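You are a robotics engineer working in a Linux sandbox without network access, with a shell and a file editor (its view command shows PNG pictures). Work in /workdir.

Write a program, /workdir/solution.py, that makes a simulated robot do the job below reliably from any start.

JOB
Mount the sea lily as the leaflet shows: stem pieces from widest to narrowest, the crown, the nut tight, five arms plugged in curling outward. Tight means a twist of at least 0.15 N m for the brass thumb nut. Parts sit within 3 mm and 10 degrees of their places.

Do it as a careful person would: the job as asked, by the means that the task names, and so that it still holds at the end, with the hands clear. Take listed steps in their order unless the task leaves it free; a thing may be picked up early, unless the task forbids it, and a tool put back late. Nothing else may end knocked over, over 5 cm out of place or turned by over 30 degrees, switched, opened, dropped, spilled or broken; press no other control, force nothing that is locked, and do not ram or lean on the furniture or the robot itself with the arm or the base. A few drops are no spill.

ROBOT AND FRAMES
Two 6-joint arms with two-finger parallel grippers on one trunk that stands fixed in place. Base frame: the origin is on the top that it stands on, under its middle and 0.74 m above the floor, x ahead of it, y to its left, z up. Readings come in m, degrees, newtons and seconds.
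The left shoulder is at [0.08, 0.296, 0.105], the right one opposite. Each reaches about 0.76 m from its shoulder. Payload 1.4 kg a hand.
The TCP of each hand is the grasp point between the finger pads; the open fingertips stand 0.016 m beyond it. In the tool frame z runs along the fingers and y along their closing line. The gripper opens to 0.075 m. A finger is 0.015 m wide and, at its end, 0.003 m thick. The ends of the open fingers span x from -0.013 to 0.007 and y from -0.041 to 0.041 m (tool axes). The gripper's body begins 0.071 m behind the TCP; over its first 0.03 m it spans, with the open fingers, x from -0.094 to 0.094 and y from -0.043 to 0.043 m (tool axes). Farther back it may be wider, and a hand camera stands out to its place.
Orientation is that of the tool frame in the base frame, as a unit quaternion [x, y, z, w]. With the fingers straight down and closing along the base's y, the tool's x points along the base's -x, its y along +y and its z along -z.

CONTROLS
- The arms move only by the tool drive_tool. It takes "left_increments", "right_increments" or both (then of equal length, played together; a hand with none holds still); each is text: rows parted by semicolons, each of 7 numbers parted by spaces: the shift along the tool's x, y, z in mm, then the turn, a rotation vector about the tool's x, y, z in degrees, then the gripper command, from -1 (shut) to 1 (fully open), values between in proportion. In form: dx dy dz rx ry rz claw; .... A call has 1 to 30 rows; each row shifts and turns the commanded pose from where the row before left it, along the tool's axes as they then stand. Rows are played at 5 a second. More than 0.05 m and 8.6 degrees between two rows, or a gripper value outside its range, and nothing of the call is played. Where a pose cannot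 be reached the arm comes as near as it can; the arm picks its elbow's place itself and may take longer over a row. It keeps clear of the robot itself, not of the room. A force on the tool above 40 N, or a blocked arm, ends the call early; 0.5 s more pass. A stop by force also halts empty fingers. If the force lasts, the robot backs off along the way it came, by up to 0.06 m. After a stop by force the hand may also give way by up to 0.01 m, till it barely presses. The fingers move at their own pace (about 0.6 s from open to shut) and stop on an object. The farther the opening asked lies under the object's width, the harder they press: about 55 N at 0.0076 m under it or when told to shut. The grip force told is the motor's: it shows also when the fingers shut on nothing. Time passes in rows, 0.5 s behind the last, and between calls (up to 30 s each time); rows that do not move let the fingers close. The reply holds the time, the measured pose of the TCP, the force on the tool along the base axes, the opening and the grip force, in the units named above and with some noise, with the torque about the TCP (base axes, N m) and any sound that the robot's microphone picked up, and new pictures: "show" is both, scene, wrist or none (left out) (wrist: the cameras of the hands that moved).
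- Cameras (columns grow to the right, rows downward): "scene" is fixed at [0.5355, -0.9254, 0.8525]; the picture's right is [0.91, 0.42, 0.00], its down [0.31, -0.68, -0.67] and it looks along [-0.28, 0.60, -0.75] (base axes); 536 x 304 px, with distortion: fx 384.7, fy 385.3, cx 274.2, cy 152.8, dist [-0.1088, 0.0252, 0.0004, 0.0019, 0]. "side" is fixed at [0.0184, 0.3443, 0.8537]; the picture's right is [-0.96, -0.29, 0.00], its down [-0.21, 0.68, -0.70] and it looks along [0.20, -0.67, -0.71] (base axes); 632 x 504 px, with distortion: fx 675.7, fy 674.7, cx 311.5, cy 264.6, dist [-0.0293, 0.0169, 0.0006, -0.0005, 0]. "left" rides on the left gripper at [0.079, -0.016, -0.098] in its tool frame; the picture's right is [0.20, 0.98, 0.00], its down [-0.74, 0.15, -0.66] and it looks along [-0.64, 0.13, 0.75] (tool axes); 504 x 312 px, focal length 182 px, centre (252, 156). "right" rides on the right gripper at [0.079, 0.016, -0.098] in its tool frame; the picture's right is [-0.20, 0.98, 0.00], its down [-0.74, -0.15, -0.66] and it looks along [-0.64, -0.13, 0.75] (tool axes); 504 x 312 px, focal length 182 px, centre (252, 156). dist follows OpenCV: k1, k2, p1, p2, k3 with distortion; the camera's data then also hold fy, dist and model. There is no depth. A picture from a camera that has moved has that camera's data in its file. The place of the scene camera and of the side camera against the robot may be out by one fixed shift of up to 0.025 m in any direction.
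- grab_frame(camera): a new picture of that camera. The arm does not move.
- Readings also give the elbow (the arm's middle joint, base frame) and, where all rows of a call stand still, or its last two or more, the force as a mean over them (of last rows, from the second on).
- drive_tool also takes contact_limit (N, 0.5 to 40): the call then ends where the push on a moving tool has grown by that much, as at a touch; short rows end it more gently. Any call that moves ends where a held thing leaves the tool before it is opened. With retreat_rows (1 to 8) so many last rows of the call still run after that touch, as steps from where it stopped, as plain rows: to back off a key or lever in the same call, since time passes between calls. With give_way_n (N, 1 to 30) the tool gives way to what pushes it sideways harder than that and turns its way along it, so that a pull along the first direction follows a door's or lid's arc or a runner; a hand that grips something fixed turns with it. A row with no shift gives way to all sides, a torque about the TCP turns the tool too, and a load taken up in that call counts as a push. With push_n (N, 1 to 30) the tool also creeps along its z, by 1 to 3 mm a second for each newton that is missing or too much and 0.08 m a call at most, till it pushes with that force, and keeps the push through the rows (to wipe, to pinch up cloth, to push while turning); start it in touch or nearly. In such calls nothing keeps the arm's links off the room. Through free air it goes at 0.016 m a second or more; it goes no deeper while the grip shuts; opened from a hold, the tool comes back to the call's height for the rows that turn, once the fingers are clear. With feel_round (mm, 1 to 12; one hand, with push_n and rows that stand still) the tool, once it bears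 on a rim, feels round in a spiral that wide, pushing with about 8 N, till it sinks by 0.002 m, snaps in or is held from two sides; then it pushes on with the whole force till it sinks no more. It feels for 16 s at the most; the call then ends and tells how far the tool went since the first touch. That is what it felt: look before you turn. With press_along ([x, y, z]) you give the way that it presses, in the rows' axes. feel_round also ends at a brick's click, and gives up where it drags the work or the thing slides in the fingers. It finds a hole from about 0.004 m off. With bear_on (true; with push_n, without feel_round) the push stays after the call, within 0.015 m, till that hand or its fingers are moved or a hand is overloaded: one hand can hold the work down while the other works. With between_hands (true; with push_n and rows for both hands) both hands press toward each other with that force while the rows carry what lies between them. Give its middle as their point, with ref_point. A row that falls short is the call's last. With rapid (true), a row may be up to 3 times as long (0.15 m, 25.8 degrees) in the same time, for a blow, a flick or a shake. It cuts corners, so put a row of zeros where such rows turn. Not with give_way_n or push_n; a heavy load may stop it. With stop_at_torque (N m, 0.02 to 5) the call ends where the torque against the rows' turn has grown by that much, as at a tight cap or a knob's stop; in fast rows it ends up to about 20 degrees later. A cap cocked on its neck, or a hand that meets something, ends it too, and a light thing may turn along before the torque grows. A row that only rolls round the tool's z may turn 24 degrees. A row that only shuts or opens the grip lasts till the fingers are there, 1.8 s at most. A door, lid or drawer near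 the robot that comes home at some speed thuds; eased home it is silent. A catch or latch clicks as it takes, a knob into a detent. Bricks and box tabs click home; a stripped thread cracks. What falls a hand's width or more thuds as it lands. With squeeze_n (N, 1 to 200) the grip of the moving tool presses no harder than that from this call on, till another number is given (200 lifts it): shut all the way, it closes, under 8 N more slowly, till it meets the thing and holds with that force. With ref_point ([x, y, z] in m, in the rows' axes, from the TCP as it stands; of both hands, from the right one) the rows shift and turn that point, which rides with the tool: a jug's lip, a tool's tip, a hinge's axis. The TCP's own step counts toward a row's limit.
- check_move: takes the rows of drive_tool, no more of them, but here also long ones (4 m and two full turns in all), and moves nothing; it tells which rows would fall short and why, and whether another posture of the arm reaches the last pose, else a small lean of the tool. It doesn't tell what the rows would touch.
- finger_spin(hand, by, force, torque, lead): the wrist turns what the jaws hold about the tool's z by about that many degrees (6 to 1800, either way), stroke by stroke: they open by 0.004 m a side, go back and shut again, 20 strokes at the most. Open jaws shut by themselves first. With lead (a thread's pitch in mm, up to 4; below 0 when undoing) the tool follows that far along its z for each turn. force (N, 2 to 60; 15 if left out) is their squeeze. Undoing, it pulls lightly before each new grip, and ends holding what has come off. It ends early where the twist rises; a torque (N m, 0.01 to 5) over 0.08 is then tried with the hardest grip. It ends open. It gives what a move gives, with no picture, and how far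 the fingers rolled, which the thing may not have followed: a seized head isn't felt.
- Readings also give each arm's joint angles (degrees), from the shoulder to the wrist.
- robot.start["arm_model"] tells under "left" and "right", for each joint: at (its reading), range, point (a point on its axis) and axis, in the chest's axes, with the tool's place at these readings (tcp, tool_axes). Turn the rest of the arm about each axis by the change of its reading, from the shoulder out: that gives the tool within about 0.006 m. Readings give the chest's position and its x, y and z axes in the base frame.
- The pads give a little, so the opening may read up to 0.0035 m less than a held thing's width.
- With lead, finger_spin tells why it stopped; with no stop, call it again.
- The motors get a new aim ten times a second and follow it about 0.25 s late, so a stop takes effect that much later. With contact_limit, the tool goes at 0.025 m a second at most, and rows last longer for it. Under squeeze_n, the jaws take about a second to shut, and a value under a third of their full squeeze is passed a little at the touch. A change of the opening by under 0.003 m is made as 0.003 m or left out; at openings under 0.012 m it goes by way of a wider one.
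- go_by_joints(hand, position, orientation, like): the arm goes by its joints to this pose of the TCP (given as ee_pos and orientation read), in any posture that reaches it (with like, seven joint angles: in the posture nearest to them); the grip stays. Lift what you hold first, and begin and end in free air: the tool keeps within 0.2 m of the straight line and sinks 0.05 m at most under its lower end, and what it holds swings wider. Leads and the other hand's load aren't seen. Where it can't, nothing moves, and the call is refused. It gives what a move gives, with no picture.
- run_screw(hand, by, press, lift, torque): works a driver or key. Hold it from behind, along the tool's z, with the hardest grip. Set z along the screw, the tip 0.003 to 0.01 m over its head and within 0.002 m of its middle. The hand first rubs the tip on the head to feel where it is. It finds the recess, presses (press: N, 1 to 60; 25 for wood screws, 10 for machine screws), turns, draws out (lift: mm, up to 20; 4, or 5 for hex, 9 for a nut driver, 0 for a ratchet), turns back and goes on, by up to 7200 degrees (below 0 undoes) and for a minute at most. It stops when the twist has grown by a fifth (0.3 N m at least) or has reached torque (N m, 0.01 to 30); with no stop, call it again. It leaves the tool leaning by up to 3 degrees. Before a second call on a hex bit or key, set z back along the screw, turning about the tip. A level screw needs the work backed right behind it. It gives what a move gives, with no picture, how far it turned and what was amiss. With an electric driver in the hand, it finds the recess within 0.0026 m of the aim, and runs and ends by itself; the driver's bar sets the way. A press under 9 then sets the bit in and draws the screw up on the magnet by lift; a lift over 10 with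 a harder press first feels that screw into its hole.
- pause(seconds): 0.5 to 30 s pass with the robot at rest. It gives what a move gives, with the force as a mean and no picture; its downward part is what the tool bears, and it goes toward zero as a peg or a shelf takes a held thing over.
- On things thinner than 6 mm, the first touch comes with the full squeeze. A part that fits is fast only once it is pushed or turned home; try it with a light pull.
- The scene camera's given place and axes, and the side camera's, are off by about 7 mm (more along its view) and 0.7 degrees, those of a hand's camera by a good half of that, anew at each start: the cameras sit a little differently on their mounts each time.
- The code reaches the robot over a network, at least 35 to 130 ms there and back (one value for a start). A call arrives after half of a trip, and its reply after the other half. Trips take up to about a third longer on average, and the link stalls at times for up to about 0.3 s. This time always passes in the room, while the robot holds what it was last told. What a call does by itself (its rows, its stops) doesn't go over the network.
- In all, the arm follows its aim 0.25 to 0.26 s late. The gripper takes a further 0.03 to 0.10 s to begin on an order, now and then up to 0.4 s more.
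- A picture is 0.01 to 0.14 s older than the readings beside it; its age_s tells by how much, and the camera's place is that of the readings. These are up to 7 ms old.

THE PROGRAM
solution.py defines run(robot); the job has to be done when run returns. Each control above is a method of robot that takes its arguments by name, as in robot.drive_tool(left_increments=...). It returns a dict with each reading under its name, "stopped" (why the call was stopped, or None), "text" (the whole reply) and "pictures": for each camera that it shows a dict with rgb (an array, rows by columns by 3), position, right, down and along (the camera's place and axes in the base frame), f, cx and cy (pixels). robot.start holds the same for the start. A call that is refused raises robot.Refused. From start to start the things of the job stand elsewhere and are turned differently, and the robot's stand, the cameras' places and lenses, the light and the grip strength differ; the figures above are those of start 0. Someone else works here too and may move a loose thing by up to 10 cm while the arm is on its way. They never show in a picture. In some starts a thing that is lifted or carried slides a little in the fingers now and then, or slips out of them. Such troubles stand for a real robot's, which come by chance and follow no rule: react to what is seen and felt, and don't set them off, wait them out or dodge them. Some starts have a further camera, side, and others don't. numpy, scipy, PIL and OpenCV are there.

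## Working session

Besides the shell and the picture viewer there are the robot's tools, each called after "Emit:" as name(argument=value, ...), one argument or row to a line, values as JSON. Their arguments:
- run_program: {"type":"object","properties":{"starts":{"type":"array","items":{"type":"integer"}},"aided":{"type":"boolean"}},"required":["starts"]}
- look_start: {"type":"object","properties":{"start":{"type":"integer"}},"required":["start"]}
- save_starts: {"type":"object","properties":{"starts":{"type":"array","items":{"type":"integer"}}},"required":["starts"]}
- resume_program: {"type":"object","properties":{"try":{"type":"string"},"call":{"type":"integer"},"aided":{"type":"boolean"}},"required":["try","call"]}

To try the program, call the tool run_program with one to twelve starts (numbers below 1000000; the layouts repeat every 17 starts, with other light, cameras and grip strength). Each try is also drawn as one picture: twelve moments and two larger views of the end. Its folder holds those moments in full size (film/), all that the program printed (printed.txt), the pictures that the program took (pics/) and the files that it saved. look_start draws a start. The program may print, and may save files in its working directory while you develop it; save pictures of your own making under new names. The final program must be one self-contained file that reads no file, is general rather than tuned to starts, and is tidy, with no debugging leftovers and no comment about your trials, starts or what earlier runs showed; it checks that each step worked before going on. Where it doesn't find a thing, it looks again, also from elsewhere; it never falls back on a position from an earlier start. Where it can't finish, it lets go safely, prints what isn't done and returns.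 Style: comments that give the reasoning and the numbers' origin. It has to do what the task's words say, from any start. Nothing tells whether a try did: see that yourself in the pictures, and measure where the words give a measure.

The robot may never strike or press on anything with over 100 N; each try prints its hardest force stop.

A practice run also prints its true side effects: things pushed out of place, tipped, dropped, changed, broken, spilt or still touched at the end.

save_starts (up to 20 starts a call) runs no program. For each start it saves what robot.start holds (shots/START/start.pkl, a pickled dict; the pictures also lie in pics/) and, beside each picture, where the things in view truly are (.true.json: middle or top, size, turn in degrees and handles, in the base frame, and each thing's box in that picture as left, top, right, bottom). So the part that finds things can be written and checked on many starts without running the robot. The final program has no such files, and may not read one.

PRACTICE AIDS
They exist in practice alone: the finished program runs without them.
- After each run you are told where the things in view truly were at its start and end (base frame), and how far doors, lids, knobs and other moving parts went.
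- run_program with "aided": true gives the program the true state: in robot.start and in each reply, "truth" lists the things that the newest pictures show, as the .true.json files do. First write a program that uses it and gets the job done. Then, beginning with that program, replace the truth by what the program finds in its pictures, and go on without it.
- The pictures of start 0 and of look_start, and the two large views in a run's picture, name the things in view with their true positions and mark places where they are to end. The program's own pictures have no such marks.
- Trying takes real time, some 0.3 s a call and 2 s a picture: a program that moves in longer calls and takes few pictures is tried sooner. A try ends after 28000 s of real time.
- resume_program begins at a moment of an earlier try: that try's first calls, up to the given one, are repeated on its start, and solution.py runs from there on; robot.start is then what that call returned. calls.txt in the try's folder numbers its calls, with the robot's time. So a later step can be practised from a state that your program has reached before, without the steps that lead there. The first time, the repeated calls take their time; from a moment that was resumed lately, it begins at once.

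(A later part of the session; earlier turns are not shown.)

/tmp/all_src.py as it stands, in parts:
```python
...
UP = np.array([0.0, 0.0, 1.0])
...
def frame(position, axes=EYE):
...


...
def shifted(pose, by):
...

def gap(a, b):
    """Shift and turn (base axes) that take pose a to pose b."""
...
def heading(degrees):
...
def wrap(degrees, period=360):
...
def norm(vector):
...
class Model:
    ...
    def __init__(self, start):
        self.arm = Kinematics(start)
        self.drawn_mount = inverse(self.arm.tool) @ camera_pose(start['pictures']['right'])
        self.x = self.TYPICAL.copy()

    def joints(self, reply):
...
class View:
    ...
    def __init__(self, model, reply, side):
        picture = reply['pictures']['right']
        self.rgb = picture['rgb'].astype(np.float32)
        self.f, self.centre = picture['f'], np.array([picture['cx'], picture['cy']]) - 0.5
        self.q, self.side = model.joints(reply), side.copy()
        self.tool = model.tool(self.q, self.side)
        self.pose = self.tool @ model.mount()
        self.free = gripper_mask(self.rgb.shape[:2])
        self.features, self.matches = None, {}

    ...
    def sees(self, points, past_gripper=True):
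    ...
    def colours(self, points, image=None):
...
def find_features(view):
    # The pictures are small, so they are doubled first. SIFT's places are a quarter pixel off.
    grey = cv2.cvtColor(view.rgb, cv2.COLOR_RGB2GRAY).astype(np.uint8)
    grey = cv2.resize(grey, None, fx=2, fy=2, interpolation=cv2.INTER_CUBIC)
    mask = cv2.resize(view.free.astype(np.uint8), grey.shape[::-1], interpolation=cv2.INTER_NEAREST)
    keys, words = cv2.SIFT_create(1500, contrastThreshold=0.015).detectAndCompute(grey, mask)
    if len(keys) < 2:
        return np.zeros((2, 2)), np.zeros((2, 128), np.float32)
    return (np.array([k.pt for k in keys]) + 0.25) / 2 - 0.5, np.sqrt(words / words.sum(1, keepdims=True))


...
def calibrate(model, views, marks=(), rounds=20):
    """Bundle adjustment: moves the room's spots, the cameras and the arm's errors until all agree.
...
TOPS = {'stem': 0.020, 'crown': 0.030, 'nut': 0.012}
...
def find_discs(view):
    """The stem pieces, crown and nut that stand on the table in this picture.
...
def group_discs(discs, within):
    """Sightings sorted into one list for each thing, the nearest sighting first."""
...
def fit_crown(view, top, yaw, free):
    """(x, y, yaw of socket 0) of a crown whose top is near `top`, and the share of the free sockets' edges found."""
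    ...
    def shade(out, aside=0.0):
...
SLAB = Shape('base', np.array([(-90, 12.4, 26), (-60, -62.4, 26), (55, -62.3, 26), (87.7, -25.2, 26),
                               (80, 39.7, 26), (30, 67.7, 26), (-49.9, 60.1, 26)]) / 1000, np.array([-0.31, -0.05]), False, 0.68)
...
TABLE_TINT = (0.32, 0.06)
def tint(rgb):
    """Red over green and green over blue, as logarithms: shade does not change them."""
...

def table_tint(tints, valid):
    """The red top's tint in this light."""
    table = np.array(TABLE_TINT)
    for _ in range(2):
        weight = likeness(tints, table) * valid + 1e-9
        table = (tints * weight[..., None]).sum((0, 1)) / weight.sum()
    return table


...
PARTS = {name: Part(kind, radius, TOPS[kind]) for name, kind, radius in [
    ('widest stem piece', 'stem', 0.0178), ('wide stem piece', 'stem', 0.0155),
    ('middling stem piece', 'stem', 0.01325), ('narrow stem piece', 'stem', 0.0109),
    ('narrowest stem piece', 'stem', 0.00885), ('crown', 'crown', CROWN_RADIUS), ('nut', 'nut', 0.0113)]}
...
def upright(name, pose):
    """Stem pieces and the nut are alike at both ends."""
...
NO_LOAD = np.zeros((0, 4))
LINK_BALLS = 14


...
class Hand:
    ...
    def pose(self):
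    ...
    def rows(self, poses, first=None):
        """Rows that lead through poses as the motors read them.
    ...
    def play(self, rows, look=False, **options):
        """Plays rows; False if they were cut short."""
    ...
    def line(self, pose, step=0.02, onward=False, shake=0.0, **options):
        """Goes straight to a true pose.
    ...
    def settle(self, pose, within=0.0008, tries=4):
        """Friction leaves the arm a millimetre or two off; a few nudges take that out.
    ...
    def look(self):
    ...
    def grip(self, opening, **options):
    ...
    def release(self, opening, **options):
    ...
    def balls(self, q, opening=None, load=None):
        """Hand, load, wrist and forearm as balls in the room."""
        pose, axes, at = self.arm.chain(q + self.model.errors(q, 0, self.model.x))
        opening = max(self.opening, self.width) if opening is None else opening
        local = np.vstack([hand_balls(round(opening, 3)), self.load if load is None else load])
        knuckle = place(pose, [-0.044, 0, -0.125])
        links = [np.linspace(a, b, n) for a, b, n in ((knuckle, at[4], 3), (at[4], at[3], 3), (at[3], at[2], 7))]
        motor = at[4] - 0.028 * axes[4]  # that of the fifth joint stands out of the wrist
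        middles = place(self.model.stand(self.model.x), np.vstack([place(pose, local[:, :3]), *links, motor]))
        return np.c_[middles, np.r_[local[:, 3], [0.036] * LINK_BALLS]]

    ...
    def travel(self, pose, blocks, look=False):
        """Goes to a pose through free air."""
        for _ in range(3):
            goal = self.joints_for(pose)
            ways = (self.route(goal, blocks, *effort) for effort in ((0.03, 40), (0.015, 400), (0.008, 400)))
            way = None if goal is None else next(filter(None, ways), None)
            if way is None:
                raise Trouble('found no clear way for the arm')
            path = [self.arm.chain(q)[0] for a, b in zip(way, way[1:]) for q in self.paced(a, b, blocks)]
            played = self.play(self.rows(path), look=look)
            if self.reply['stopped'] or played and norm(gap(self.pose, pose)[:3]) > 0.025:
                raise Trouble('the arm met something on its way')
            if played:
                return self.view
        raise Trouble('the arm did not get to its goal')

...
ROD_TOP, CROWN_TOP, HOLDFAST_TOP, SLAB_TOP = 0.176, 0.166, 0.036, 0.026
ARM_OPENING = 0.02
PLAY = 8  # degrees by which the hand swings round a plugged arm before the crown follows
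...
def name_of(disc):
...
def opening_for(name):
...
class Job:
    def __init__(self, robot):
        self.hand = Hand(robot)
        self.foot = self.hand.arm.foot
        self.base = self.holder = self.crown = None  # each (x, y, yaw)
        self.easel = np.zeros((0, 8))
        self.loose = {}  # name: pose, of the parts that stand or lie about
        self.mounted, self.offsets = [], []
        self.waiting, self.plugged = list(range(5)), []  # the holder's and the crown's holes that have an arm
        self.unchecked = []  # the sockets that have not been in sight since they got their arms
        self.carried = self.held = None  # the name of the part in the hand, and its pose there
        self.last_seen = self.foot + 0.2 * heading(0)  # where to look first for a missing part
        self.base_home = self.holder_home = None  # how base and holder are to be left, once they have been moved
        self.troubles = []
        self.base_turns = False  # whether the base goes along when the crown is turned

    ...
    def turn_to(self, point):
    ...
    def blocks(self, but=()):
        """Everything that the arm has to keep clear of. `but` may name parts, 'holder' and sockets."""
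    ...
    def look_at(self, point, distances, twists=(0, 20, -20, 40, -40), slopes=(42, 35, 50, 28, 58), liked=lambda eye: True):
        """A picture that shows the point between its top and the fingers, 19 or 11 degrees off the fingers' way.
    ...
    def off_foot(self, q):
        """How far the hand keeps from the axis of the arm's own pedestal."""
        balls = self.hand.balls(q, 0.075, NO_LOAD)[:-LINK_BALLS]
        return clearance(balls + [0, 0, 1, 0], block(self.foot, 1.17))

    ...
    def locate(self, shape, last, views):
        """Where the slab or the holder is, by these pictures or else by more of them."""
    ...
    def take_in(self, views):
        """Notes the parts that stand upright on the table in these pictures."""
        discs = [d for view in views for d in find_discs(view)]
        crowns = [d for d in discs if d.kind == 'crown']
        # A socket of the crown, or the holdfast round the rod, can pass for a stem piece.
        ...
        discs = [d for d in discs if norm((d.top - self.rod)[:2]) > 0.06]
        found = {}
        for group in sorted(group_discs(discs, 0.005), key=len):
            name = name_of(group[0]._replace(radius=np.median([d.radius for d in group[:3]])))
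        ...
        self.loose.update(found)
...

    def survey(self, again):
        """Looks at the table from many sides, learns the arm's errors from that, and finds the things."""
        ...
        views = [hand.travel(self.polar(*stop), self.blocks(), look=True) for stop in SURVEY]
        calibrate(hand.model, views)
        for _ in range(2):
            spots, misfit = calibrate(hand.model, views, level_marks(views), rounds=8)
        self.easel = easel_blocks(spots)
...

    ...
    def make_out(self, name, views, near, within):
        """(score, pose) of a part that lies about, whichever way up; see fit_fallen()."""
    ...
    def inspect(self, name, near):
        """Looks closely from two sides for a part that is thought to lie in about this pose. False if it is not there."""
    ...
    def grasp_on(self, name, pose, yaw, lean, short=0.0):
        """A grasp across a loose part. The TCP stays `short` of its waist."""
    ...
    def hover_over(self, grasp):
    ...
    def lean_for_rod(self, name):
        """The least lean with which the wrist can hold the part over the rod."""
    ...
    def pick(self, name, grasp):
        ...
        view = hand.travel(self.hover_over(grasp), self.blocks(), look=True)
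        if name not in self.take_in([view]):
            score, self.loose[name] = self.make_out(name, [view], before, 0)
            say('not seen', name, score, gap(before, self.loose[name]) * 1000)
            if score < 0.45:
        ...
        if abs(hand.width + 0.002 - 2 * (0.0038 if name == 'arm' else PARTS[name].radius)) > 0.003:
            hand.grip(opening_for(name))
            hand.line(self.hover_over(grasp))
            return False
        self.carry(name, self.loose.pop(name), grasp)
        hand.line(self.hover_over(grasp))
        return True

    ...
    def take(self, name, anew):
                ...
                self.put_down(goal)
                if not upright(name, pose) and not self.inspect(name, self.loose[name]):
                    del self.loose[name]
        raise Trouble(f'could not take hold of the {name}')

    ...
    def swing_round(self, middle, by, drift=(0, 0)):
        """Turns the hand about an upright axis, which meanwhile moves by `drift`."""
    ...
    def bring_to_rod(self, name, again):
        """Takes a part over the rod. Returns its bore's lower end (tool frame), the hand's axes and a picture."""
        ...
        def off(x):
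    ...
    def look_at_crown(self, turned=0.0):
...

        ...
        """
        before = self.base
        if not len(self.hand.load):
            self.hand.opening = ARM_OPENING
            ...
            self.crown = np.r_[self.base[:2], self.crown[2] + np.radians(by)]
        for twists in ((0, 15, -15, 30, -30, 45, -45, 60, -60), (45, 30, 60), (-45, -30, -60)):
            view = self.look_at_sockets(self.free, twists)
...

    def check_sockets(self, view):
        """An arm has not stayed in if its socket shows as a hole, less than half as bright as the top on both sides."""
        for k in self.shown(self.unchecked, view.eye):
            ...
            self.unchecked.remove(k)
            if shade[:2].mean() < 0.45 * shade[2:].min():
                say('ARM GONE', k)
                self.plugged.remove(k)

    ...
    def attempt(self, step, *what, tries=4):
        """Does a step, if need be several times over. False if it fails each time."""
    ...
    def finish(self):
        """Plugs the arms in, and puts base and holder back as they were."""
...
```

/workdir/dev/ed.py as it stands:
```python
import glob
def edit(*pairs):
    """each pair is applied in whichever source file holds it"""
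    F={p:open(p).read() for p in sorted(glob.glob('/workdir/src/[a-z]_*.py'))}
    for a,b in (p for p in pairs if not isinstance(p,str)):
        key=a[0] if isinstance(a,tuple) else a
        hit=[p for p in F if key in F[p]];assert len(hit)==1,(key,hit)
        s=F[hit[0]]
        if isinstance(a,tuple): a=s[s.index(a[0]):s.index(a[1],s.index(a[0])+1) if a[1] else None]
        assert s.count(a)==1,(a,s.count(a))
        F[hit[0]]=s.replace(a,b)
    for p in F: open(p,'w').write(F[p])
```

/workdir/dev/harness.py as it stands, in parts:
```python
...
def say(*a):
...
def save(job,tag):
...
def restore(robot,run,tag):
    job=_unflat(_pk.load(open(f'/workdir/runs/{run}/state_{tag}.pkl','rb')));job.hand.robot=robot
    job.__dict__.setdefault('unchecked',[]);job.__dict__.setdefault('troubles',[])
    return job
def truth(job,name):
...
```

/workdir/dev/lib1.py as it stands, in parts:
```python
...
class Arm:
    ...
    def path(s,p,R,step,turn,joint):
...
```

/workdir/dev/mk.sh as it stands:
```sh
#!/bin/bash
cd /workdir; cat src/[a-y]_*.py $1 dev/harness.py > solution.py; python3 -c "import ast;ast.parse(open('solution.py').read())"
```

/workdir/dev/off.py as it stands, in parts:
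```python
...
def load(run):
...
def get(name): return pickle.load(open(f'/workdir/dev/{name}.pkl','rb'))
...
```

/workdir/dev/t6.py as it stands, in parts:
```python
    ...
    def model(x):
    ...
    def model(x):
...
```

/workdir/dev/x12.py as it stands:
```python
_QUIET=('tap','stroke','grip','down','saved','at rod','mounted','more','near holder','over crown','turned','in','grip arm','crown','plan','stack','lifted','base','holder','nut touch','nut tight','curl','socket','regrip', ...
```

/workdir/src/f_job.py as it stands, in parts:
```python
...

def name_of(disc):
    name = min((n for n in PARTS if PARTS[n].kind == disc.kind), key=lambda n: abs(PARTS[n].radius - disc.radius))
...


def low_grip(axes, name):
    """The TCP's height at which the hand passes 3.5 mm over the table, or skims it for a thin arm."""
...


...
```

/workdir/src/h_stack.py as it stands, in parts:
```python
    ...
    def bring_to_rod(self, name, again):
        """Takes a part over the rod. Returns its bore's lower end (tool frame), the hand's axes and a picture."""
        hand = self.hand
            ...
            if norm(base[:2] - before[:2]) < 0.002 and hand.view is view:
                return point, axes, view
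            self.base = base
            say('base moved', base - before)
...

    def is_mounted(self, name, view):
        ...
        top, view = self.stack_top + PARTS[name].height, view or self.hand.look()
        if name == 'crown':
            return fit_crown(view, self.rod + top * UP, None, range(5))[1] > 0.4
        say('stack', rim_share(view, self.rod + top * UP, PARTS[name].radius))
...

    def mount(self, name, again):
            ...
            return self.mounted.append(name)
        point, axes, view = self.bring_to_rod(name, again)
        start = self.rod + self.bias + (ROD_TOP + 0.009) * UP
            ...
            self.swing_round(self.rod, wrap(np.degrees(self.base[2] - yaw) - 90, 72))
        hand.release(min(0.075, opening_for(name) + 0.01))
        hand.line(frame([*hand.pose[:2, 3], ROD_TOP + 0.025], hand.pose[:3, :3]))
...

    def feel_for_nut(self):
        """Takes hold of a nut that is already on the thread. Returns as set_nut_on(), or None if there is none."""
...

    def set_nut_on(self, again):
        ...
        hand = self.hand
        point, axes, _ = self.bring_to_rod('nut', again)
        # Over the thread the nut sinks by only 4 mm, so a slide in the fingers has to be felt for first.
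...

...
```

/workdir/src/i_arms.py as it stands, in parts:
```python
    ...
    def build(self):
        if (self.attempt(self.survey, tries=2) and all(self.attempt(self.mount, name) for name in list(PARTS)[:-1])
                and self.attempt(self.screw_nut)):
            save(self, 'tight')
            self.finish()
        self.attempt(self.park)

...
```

View /workdir/pics/v.png

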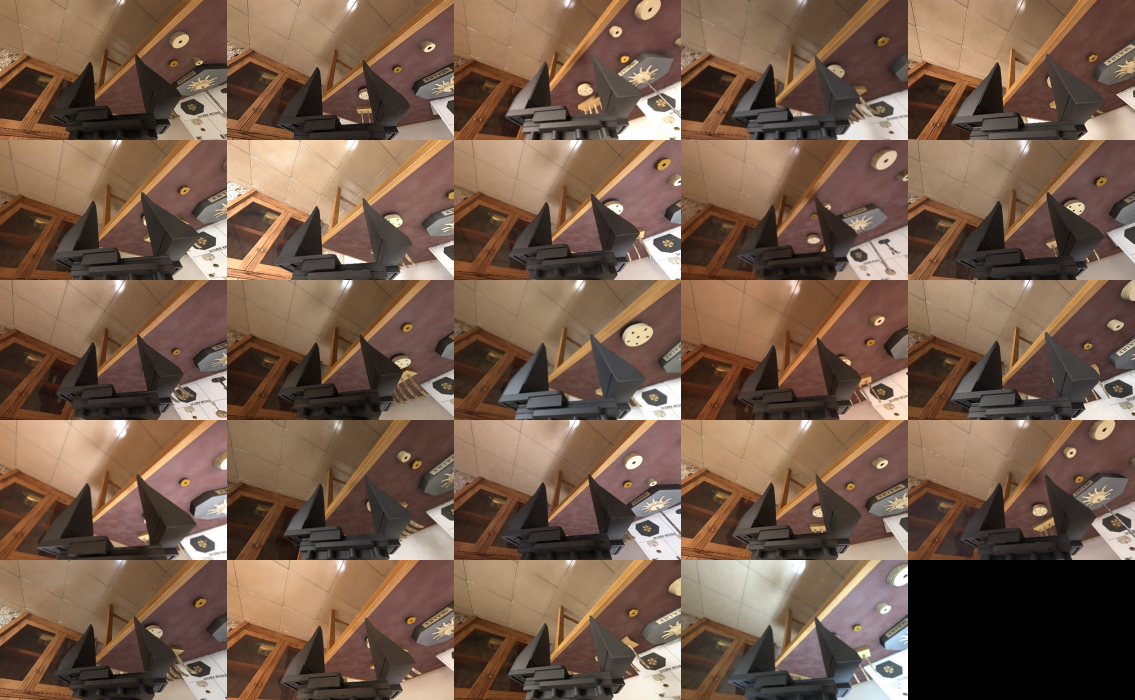

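```bash
cd /workdir && cp -r src /tmp/src_043 && cat > /tmp/e1.py <<'E'
exec(open('dev/ed.py').read())
edit(
("""        self.x = self.TYPICAL.copy()
""","""        self.x, self.gains = self.TYPICAL.copy(), np.ones(3, np.float32)
"""),
("self.rgb = picture['rgb'].astype(np.float32)","self.rgb = picture['rgb'].astype(np.float32) * model.gains"),
("grey = cv2.cvtColor(view.rgb, cv2.COLOR_RGB2GRAY).astype(np.uint8)","grey = cv2.cvtColor(view.rgb, cv2.COLOR_RGB2GRAY).clip(0, 255).astype(np.uint8)"),
('''def table_tint(tints, valid):
    """The red top's tint in this light."""''','''def balance_colours(model, views):
    """Takes the cast of light and camera out of these and all later pictures, by the table before the arm."""
    table = model.arm.foot + np.arange(0.1, 0.26, 0.01)[:, None, None] * heading(np.arange(-50, 70, 4))
    red, blue = TABLE_TINT - np.median(np.vstack([tint(view.colours(table))[view.sees(table)] for view in views]), 0)
    for image in [model.gains] + [view.rgb for view in views]:
        image *= np.exp([red, 0, -blue], dtype=np.float32)


def table_tint(tints, valid):
    """The red top's tint in one picture."""'''),
("""        calibrate(hand.model, views)
""","""        calibrate(hand.model, views)
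        balance_colours(hand.model, views)
"""),
# naming
("""        self.mounted, self.offsets = [], []
""","""        self.named_from = {}  # name: the distance from which the part was measured
        self.mounted, self.offsets = [], []
"""),
(("""        found = {}
        for group in sorted""","    def survey"),"""        found = []
        for group in sorted(group_discs(discs, 0.005), key=len):
            top, distance = group[0].top, norm(group[0].top - group[0].view.eye)
            name = name_of(group[0]._replace(radius=np.median([d.radius for d in group[:3]])))
            if name is None:
                continue
            # From afar a piece can pass for the next in size, so the nearest look at a place names what stands there.
            for other in [other for other, pose in self.loose.items() if norm((pose[:3, 3] - top)[:2]) < 0.008]:
                if upright(other, self.loose.pop(other)):
                    distance, name = min((distance, name), (self.named_from.get(other, 0), other))
            if name not in self.mounted:
                self.loose[name], self.named_from[name] = frame(top * [1, 1, 0.5]), distance
                found.append(name)
        return found

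"""),
("""        if name not in self.take_in([view]):
            score, self.loose[name] = self.make_out(name, [view], before, 0)
""","""        if name not in self.take_in([view]):
            score, self.loose[name] = self.make_out(name, [view], before, 0) if name in self.loose else (0, before)
"""),
("""            hand.line(self.hover_over(grasp))
            return False
""","""            hand.line(self.hover_over(grasp))
            self.doubted = name
            return False
""") if 0 else "",
("""            hand.grip(opening_for(name))
            hand.line(self.hover_over(grasp))
            return False
""","""            hand.grip(opening_for(name))
            hand.line(self.hover_over(grasp))
            del self.loose[name]
            return False
"""),
("""                if not upright(name, pose) and not self.inspect(name, self.loose[name]):
                    del self.loose[name]""","""                if not upright(name, pose) and not self.inspect(name, self.loose[name]):
                    self.loose.pop(name, None)"""),
# crown reckoning
(("""        before = self.base
        if not len(self.hand.load):""","        for twists in ((0, 15"),"""        before, crown = self.base, self.crown
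        if turned:
            self.crown = crown + np.radians(turned + min(PLAY, -turned / 3)) * UP
        if not len(self.hand.load):
            self.hand.opening = ARM_OPENING
        view = self.look_at(self.rod + 0.07 * UP, (0.3, 0.33, 0.26), (0, -20, 20, -40, 40), (42, 50, 58))
        self.base = self.locate(SLAB, before, [view])
        say('base', (self.base - before) * [1000, 1000, 57.3], truth(self, 'base'))
        along = wrap(np.degrees(self.base[2] - before[2]))
        if turned < -25:
            self.base_turns = along < turned / 2
        if crown is not None:
            self.crown = np.r_[self.base[:2], crown[2] + np.radians(along) if self.base_turns or not turned else self.crown[2]]
"""),
# retrace
("""            if self.reply['stopped'] or played and norm(gap(self.pose, pose)[:3]) > 0.025:
                raise""","""            held_up = played and norm(gap(self.pose, pose)[:3]) > 0.025
            if held_up:
                self.play(self.rows(path[::-1], goal))
            if held_up or self.reply['stopped']:
                raise"""),
# forearm
("LINK_BALLS = 14\n","LINK_RADII = [0.036] * 9 + [0.04] + [0.047] * 3 + [0.036]  # from the wrist to the elbow, and a motor\n"),
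("[0.036] * LINK_BALLS]]","LINK_RADII]]"),
("[:-LINK_BALLS]","[:-len(LINK_RADII)]"),
# socket check
('''        """An arm has not stayed in if its socket shows as a hole, less than half as bright as the top on both sides."""''',
'''        """An arm has not stayed in if its socket shows: with its edges, and less than half as bright as the top beside it."""'''),
("""            if shade[:2].mean() < 0.45 * shade[2:].min():
""","""            edges = fit_crown(view, self.rod + CROWN_TOP * UP, self.crown[2], [k])[1]
            if shade[:2].mean() < 0.45 * shade[2:].min() and edges > 0.7:
"""),
)
E
python3 /tmp/e1.py; sed -i "s/job.__dict__.setdefault('unchecked',\[\]);/job.hand.model.__dict__.setdefault('gains',np.ones(3,np.float32));job.__dict__.setdefault('named_from',{});job.__dict__.setdefault('unchecked',[]);/" dev/harness.py
cat > /tmp/n4.py <<'E'
exec(open('/workdir/dev/off.py').read())
runs=pickle.load(open('/tmp/runs.pkl','rb'))
R=np.array([p.radius for p in PARTS.values()][:5])
for s,run in sorted(runs.items())[int(sys.argv[1])::2]:
    job=restore(None,run,'survey');V=job.views;line=run
    for k in range(2):
        if k: balance_colours(job.hand.model,V)
        ds=[d for v in V for d in find_discs(v) if norm((d.top-job.rod)[:2])>0.06]
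        e=np.array([d.radius-R[np.abs(R-d.radius).argmin()] for d in ds if d.kind=='stem'])*1000
        job.loose={};n=len(set(job.take_in(V))) if k else -1
        line+='  | n %2d %2d %2d err %.2f max %.2f'%(len(e),sum(d.kind=='nut' for d in ds),sum(d.kind=='crown' for d in ds),e.mean(),np.abs(e).max())
    print(line,n)
E
python3 /tmp/n4.py 0 > /tmp/o0 & python3 /tmp/n4.py 1 > /tmp/o1; wait; cat /tmp/o0 /tmp/o1
```

```text
032_start0  | n 19  6  5 err 0.12 max 0.54  | n 19  6  5 err 0.12 max 0.54 7
034_start2  | n 20  6  6 err 0.08 max 0.46  | n 20  6  6 err 0.08 max 0.48 7
034_start4  | n 22  4  6 err 0.01 max 0.35  | n 22  4  6 err 0.01 max 0.35 7
024_start6  | n 19  7  5 err -0.05 max 0.39  | n 19  7  5 err -0.05 max 0.39 7
030_start8  | n 19  6  7 err 0.12 max 0.37  | n 19  6  7 err 0.12 max 0.37 7
032_start10  | n 23  7  7 err 0.18 max 0.53  | n 23  7  7 err 0.19 max 0.51 7
024_start12  | n 20  6  6 err 0.12 max 0.36  | n 20  6  6 err 0.12 max 0.35 7
034_start14  | n 26  8  5 err -0.11 max 0.41  | n 26  8  5 err -0.11 max 0.41 7
035_start16  | n 20  7  6 err -0.13 max 0.42  | n 20  7  6 err -0.14 max 0.42 7
036_start19  | n 17  7  5 err 0.01 max 0.39  | n 17  7  5 err 0.02 max 0.39 7
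035_start22  | n 24  5  4 err 0.06 max 0.32  | n 24  5  4 err 0.07 max 0.32 7
035_start25  | n 19  6  7 err -0.01 max 0.31  | n 19  6  7 err -0.00 max 0.31 7
036_start27  | n 23  6  8 err 0.12 max 0.48  | n 23  6  8 err 0.12 max 0.48 7
040_start29  | n 20  6  6 err 0.05 max 0.34  | n 20  6  6 err 0.05 max 0.35 7
040_start31  | n 27  8  5 err 0.13 max 0.58  | n 27  8  6 err 0.13 max 0.59 7
043_start34  | n 18  5  5 err 0.10 max 0.51  | n 18  5  5 err 0.10 max 0.51 7
043_start37  | n 20  6  5 err 0.14 max 0.40  | n 20  6  5 err 0.15 max 0.39 7
043_start44  | n 23  7  7 err -0.11 max 0.32  | n 23  7  7 err -0.11 max 0.32 7
043_start46  | n 20  6  6 err 0.02 max 0.26  | n 20  6  6 err 0.02 max 0.22 7
043_start49  | n 19  4  4 err 0.33 max 0.54  | n 19  4  4 err 0.32 max 0.57 7
034_start1  | n 24  7  9 err 0.05 max 0.33  | n 24  7  9 err 0.05 max 0.33 7
033_start3  | n 23  6  5 err -0.05 max 0.36  | n 23  5  5 err -0.06 max 0.39 7
034_start5  | n 26  6  4 err -0.08 max 0.47  | n 26  6  4 err -0.08 max 0.47 7
024_start7  | n 20  7  6 err -0.02 max 0.53  | n 20  7  6 err -0.02 max 0.53 7
024_start9  | n 16  3  4 err 0.41 max 1.02  | n 16  3  4 err 0.38 max 0.94 7
030_start11  | n 22  6  8 err -0.06 max 0.68  | n 22  6  8 err -0.06 max 0.67 7
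028_start13  | n 21  8  8 err -0.13 max 0.51  | n 21  8  8 err -0.12 max 0.51 7
030_start15  | n 20  5  5 err 0.00 max 0.17  | n 20  5  5 err -0.00 max 0.17 7
035_start18  | n 23  7  7 err -0.08 max 0.45  | n 23  7  7 err -0.09 max 0.47 7
036_start21  | n 21  5  6 err -0.01 max 0.40  | n 21  5  6 err -0.01 max 0.39 7
035_start24  | n 20  5  5 err 0.33 max 0.88  | n 20  5  5 err 0.33 max 0.88 7
035_start26  | n 16  6  4 err 0.17 max 0.38  | n 16  6  4 err 0.17 max 0.38 7
036_start28  | n 25  7  6 err 0.12 max 0.35  | n 25  7  6 err 0.15 max 0.40 7
040_start30  | n 21  9  8 err 0.03 max 0.49  | n 21  8  8 err 0.01 max 0.46 7
040_start32  | n 20  5  6 err 0.07 max 0.32  | n 20  5  6 err 0.07 max 0.32 7
039_start35  | n 23  7  7 err 0.01 max 0.38  | n 22  7  7 err 0.01 max 0.38 7
043_start40  | n 21  8  7 err 0.11 max 0.40  | n 21  8  7 err 0.12 max 0.40 7
043_start45  | n  7  1  2 err 0.65 max 1.02  | n 23  5  6 err 0.57 max 1.02 7
043_start47  | n 23  7  8 err -0.07 max 0.27  | n 23  7  8 err -0.07 max 0.27 7
```

```bash
cd /workdir && cat > /tmp/e2.py <<'E'
exec(open('dev/ed.py').read())
edit(
(("def name_of(disc):","def low_grip"),'''def name_of(discs, names):
    """Which of these parts the sightings show, or None."""
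    radius = np.median([disc.radius for disc in discs[:3]])
    fits = [(abs(PARTS[name].radius - radius), name) for name in names if PARTS[name].kind == discs[0].kind]
    return min(fits + [(0.0015, None)], key=lambda fit: fit[0])[1]


'''),
("name_of(group[0]._replace(radius=np.median([d.radius for d in group[:3]])))","name_of(group, set(PARTS) - set(self.mounted))"),
("""            if name not in self.mounted:
                self.loose[name], self.named_from[name] = frame(top * [1, 1, 0.5]), distance
                found.append(name)
""","""            self.loose[name], self.named_from[name] = frame(top * [1, 1, 0.5]), distance
            found.append(name)
"""),
('''Returns its bore's lower end (tool frame), the hand's axes and a picture."""''','''Returns its bore's lower end (tool frame) and the hand's axes."""'''),
("return point, axes, view\n","return point, axes\n"),
("point, axes, view = self.bring_to_rod(name, again)","point, axes = self.bring_to_rod(name, again)"),
("point, axes, _ = self.bring_to_rod('nut', again)","point, axes = self.bring_to_rod('nut', again)"),
(("""        if name == 'crown':
            # The leaflet has""","        hand.release(min(0.075"),""),
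("    def feel_for_nut(self):",'''    def align_crown(self, again):
        """The leaflet has one arm over the slab's long side."""
        hand, top = self.hand, self.rod + CROWN_TOP * UP
        pose = frame(top + self.bias - TOPS['crown'] / 2 * UP)
        grasp = self.grasp_on('crown', pose, self.turn_to(top), self.lean_for_rod('crown'))
        for _ in range(2):
            crown, share = fit_crown(self.look_at(top, (0.18, 0.21)) or hand.look(), top, None, range(5))
            by = wrap(np.degrees(self.base[2] - crown[2]) - 90, 72)
            say('align', share, by)
            if share < 0.6 or abs(by) < 5:
                return
            hand.travel(shifted(grasp, 0.04 * UP), self.blocks())
            hand.line(grasp, 0.008)
            hand.settle(grasp)
            hand.grip(0)
            self.swing_round(self.rod, by)
            hand.release(0.075)
            hand.line(shifted(hand.pose, 0.04 * UP))

    def feel_for_nut(self):'''),
("""        if (self.attempt(self.survey, tries=2) and all(self.attempt(self.mount, name) for name in list(PARTS)[:-1])
                and self.attempt(self.screw_nut)):
            save(self, 'tight')
            self.finish()
""","""        if self.attempt(self.survey, tries=2) and all(self.attempt(self.mount, name) for name in list(PARTS)[:-1]):
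            self.attempt(self.align_crown, tries=1)
            if self.attempt(self.screw_nut):
                save(self, 'tight')
                self.finish()
"""),
)
E
python3 /tmp/e2.py; cat /tmp/b.py
```

```text
exec(open('/workdir/dev/off.py').read())
def fake(self,goals,wanted=lambda g:True):
    t=time.time();plan=self.plan_slide(goals,wanted)
    print('  [%.1fs]'%(time.time()-t),None if plan is None else (plan[0]-self.holder,plan[3],round(lean_of(plan[1]))),end='')
    if plan is None: return False
    if self.holder_home is None: self.holder_home=self.holder
    self.holder=np.array(plan[0]);return True
Job.slide_holder=fake;Job.look_at_holder=lambda s:None
rng=np.random.default_rng(int(sys.argv[1]) if len(sys.argv)>1 else 0)
for run in ['022_start%d'%k for k in range(6)]+['024_start%d'%k for k in range(6,14)]+['030_start%d'%k for k in (14,15,16)]:
    job=restore(None,run,'survey');hand=job.hand;job.loose={};job.mounted=list(PARTS);job.plugged=[];job.holder_home=None
    job.holder=find_shape(job.views,HOLDER,job.foot+0.48*heading(-18),0.24)
    job.holder[2] = np.radians(job.turn_to(job.holder) + wrap(np.degrees(job.holder[2]) - job.turn_to(job.holder), 180))
    job.crown=job.base.copy()
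    if len(sys.argv)>1:
        outline = np.array([(x, y, 0.02) for x in np.linspace(-0.09, 0.09, 9) for y in (-0.03, 0.03)])
        h0,b0=job.holder,job.base
        while 1:
            d=0.09*heading(rng.uniform(0,360));job.holder,job.base=(h0+d,b0) if rng.random()<0.5 else (h0,b0+d)
            if clearance(np.c_[place(flat_pose(job.holder),outline),0*outline[:,0]],job.blocks(but=['holder']))>0.005: break
        job.crown=job.base.copy();print(job.holder-h0,job.base-b0,end='')
    job.waiting=list(range(5));print(run,end='')
    try:
        while job.waiting:
            hole,lean=job.next_arm();job.waiting.remove(hole);job.plugged=list(range(1,6-len(job.waiting)))[:4];job.crown[2]=np.radians(job.turn_to(job.rod)+12);job.plugged=[5-k for k in job.plugged];print('',lean,end='')
        job.plugged=list(range(5));job.return_holder(False)
    except Trouble as e: print(' ***',e,end='')
    print()
```

```bash
cd /workdir && (timeout 550 python3 /tmp/b.py > /tmp/b0.txt 2>&1 & timeout 550 python3 /tmp/b.py 1 > /tmp/b1.txt 2>&1; wait); sed 's/array//g' /tmp/b0.txt | cut -c1-250; grep -c . /tmp/b1.txt; grep '\*\*\*' /tmp/b1.txt | sed 's/array//g'| cut -c1-300
```

```text
022_start0  [1.3s] (([-0.04,  0.02, -0.35]), 0.02, 42) 42 42 42 42 42  [1.2s] (([ 0.04, -0.02,  0.35]), 0.075, 20)
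022_start1 42 42 42  [1.2s] (([-0.02,  0.  , -0.35]), 0.075, 8) 42 42  [1.7s] (([ 0.02, -0.  ,  0.35]), 0.075, 20)
022_start2 42 42 42 42 47
022_start3 42 42  [1.5s] (([-0.04,  0.  , -0.35]), 0.075, 20) 42 42 42  [2.2s] (([0.04, 0.  , 0.35]), 0.075, 20)
022_start4 42 42 42 42 42
022_start5  [13.0s] (([-0.18, -0.08, -1.05]), 0.02, 42) 42 42 42 42 42  [20.6s] (([0.08, 0.03, 1.38]), 0.075, 33)  [4.0s] (([0.09, 0.04, 0.  ]), 0.075, 42)
024_start6 42 42 42 42 42
024_start7 37  [1.0s] (([-0.04,  0.  , -0.35]), 0.075, 33) 42 42 42 42  [0.6s] (([ 0.04, -0.  ,  0.35]), 0.075, 20)
024_start8 42 42 42  [1.4s] (([-0.02,  0.02, -0.17]), 0.075, 20) 42 42  [1.7s] (([ 0.02, -0.02,  0.17]), 0.075, 20)
024_start9 42 42  [1.4s] (([-0.04,  0.  , -0.35]), 0.075, 20) 42 42 47  [0.8s] (([0.04, 0.  , 0.35]), 0.075, 20)
024_start10 42 42 42 42 42
024_start11 42 42 42 42 42
024_start12 42 42 42 42  [0.7s] (([-0.04, -0.02,  0.  ]), 0.02, 50) 47  [1.9s] (([0.02, 0.01, 0.  ]), 0.075, 20)
024_start13 37  [1.0s] (([-0.02,  0.02, -0.35]), 0.02, 42) 42 42 42 42  [0.9s] (([ 0.02, -0.02,  0.35]), 0.075, 20)
030_start14  [5.4s] (([-0.08, -0.06, -1.05]), 0.02, 42) 42 42 42 42 42  [5.4s] (([0.06, 0.02, 1.47]), 0.075, 20)
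030_start15 42 42 42 42 47
030_start16 42 42 42 42 42
17
```

```bash
cd /workdir && dev/mk.sh dev/x12.py
```

```text
(no output)
```

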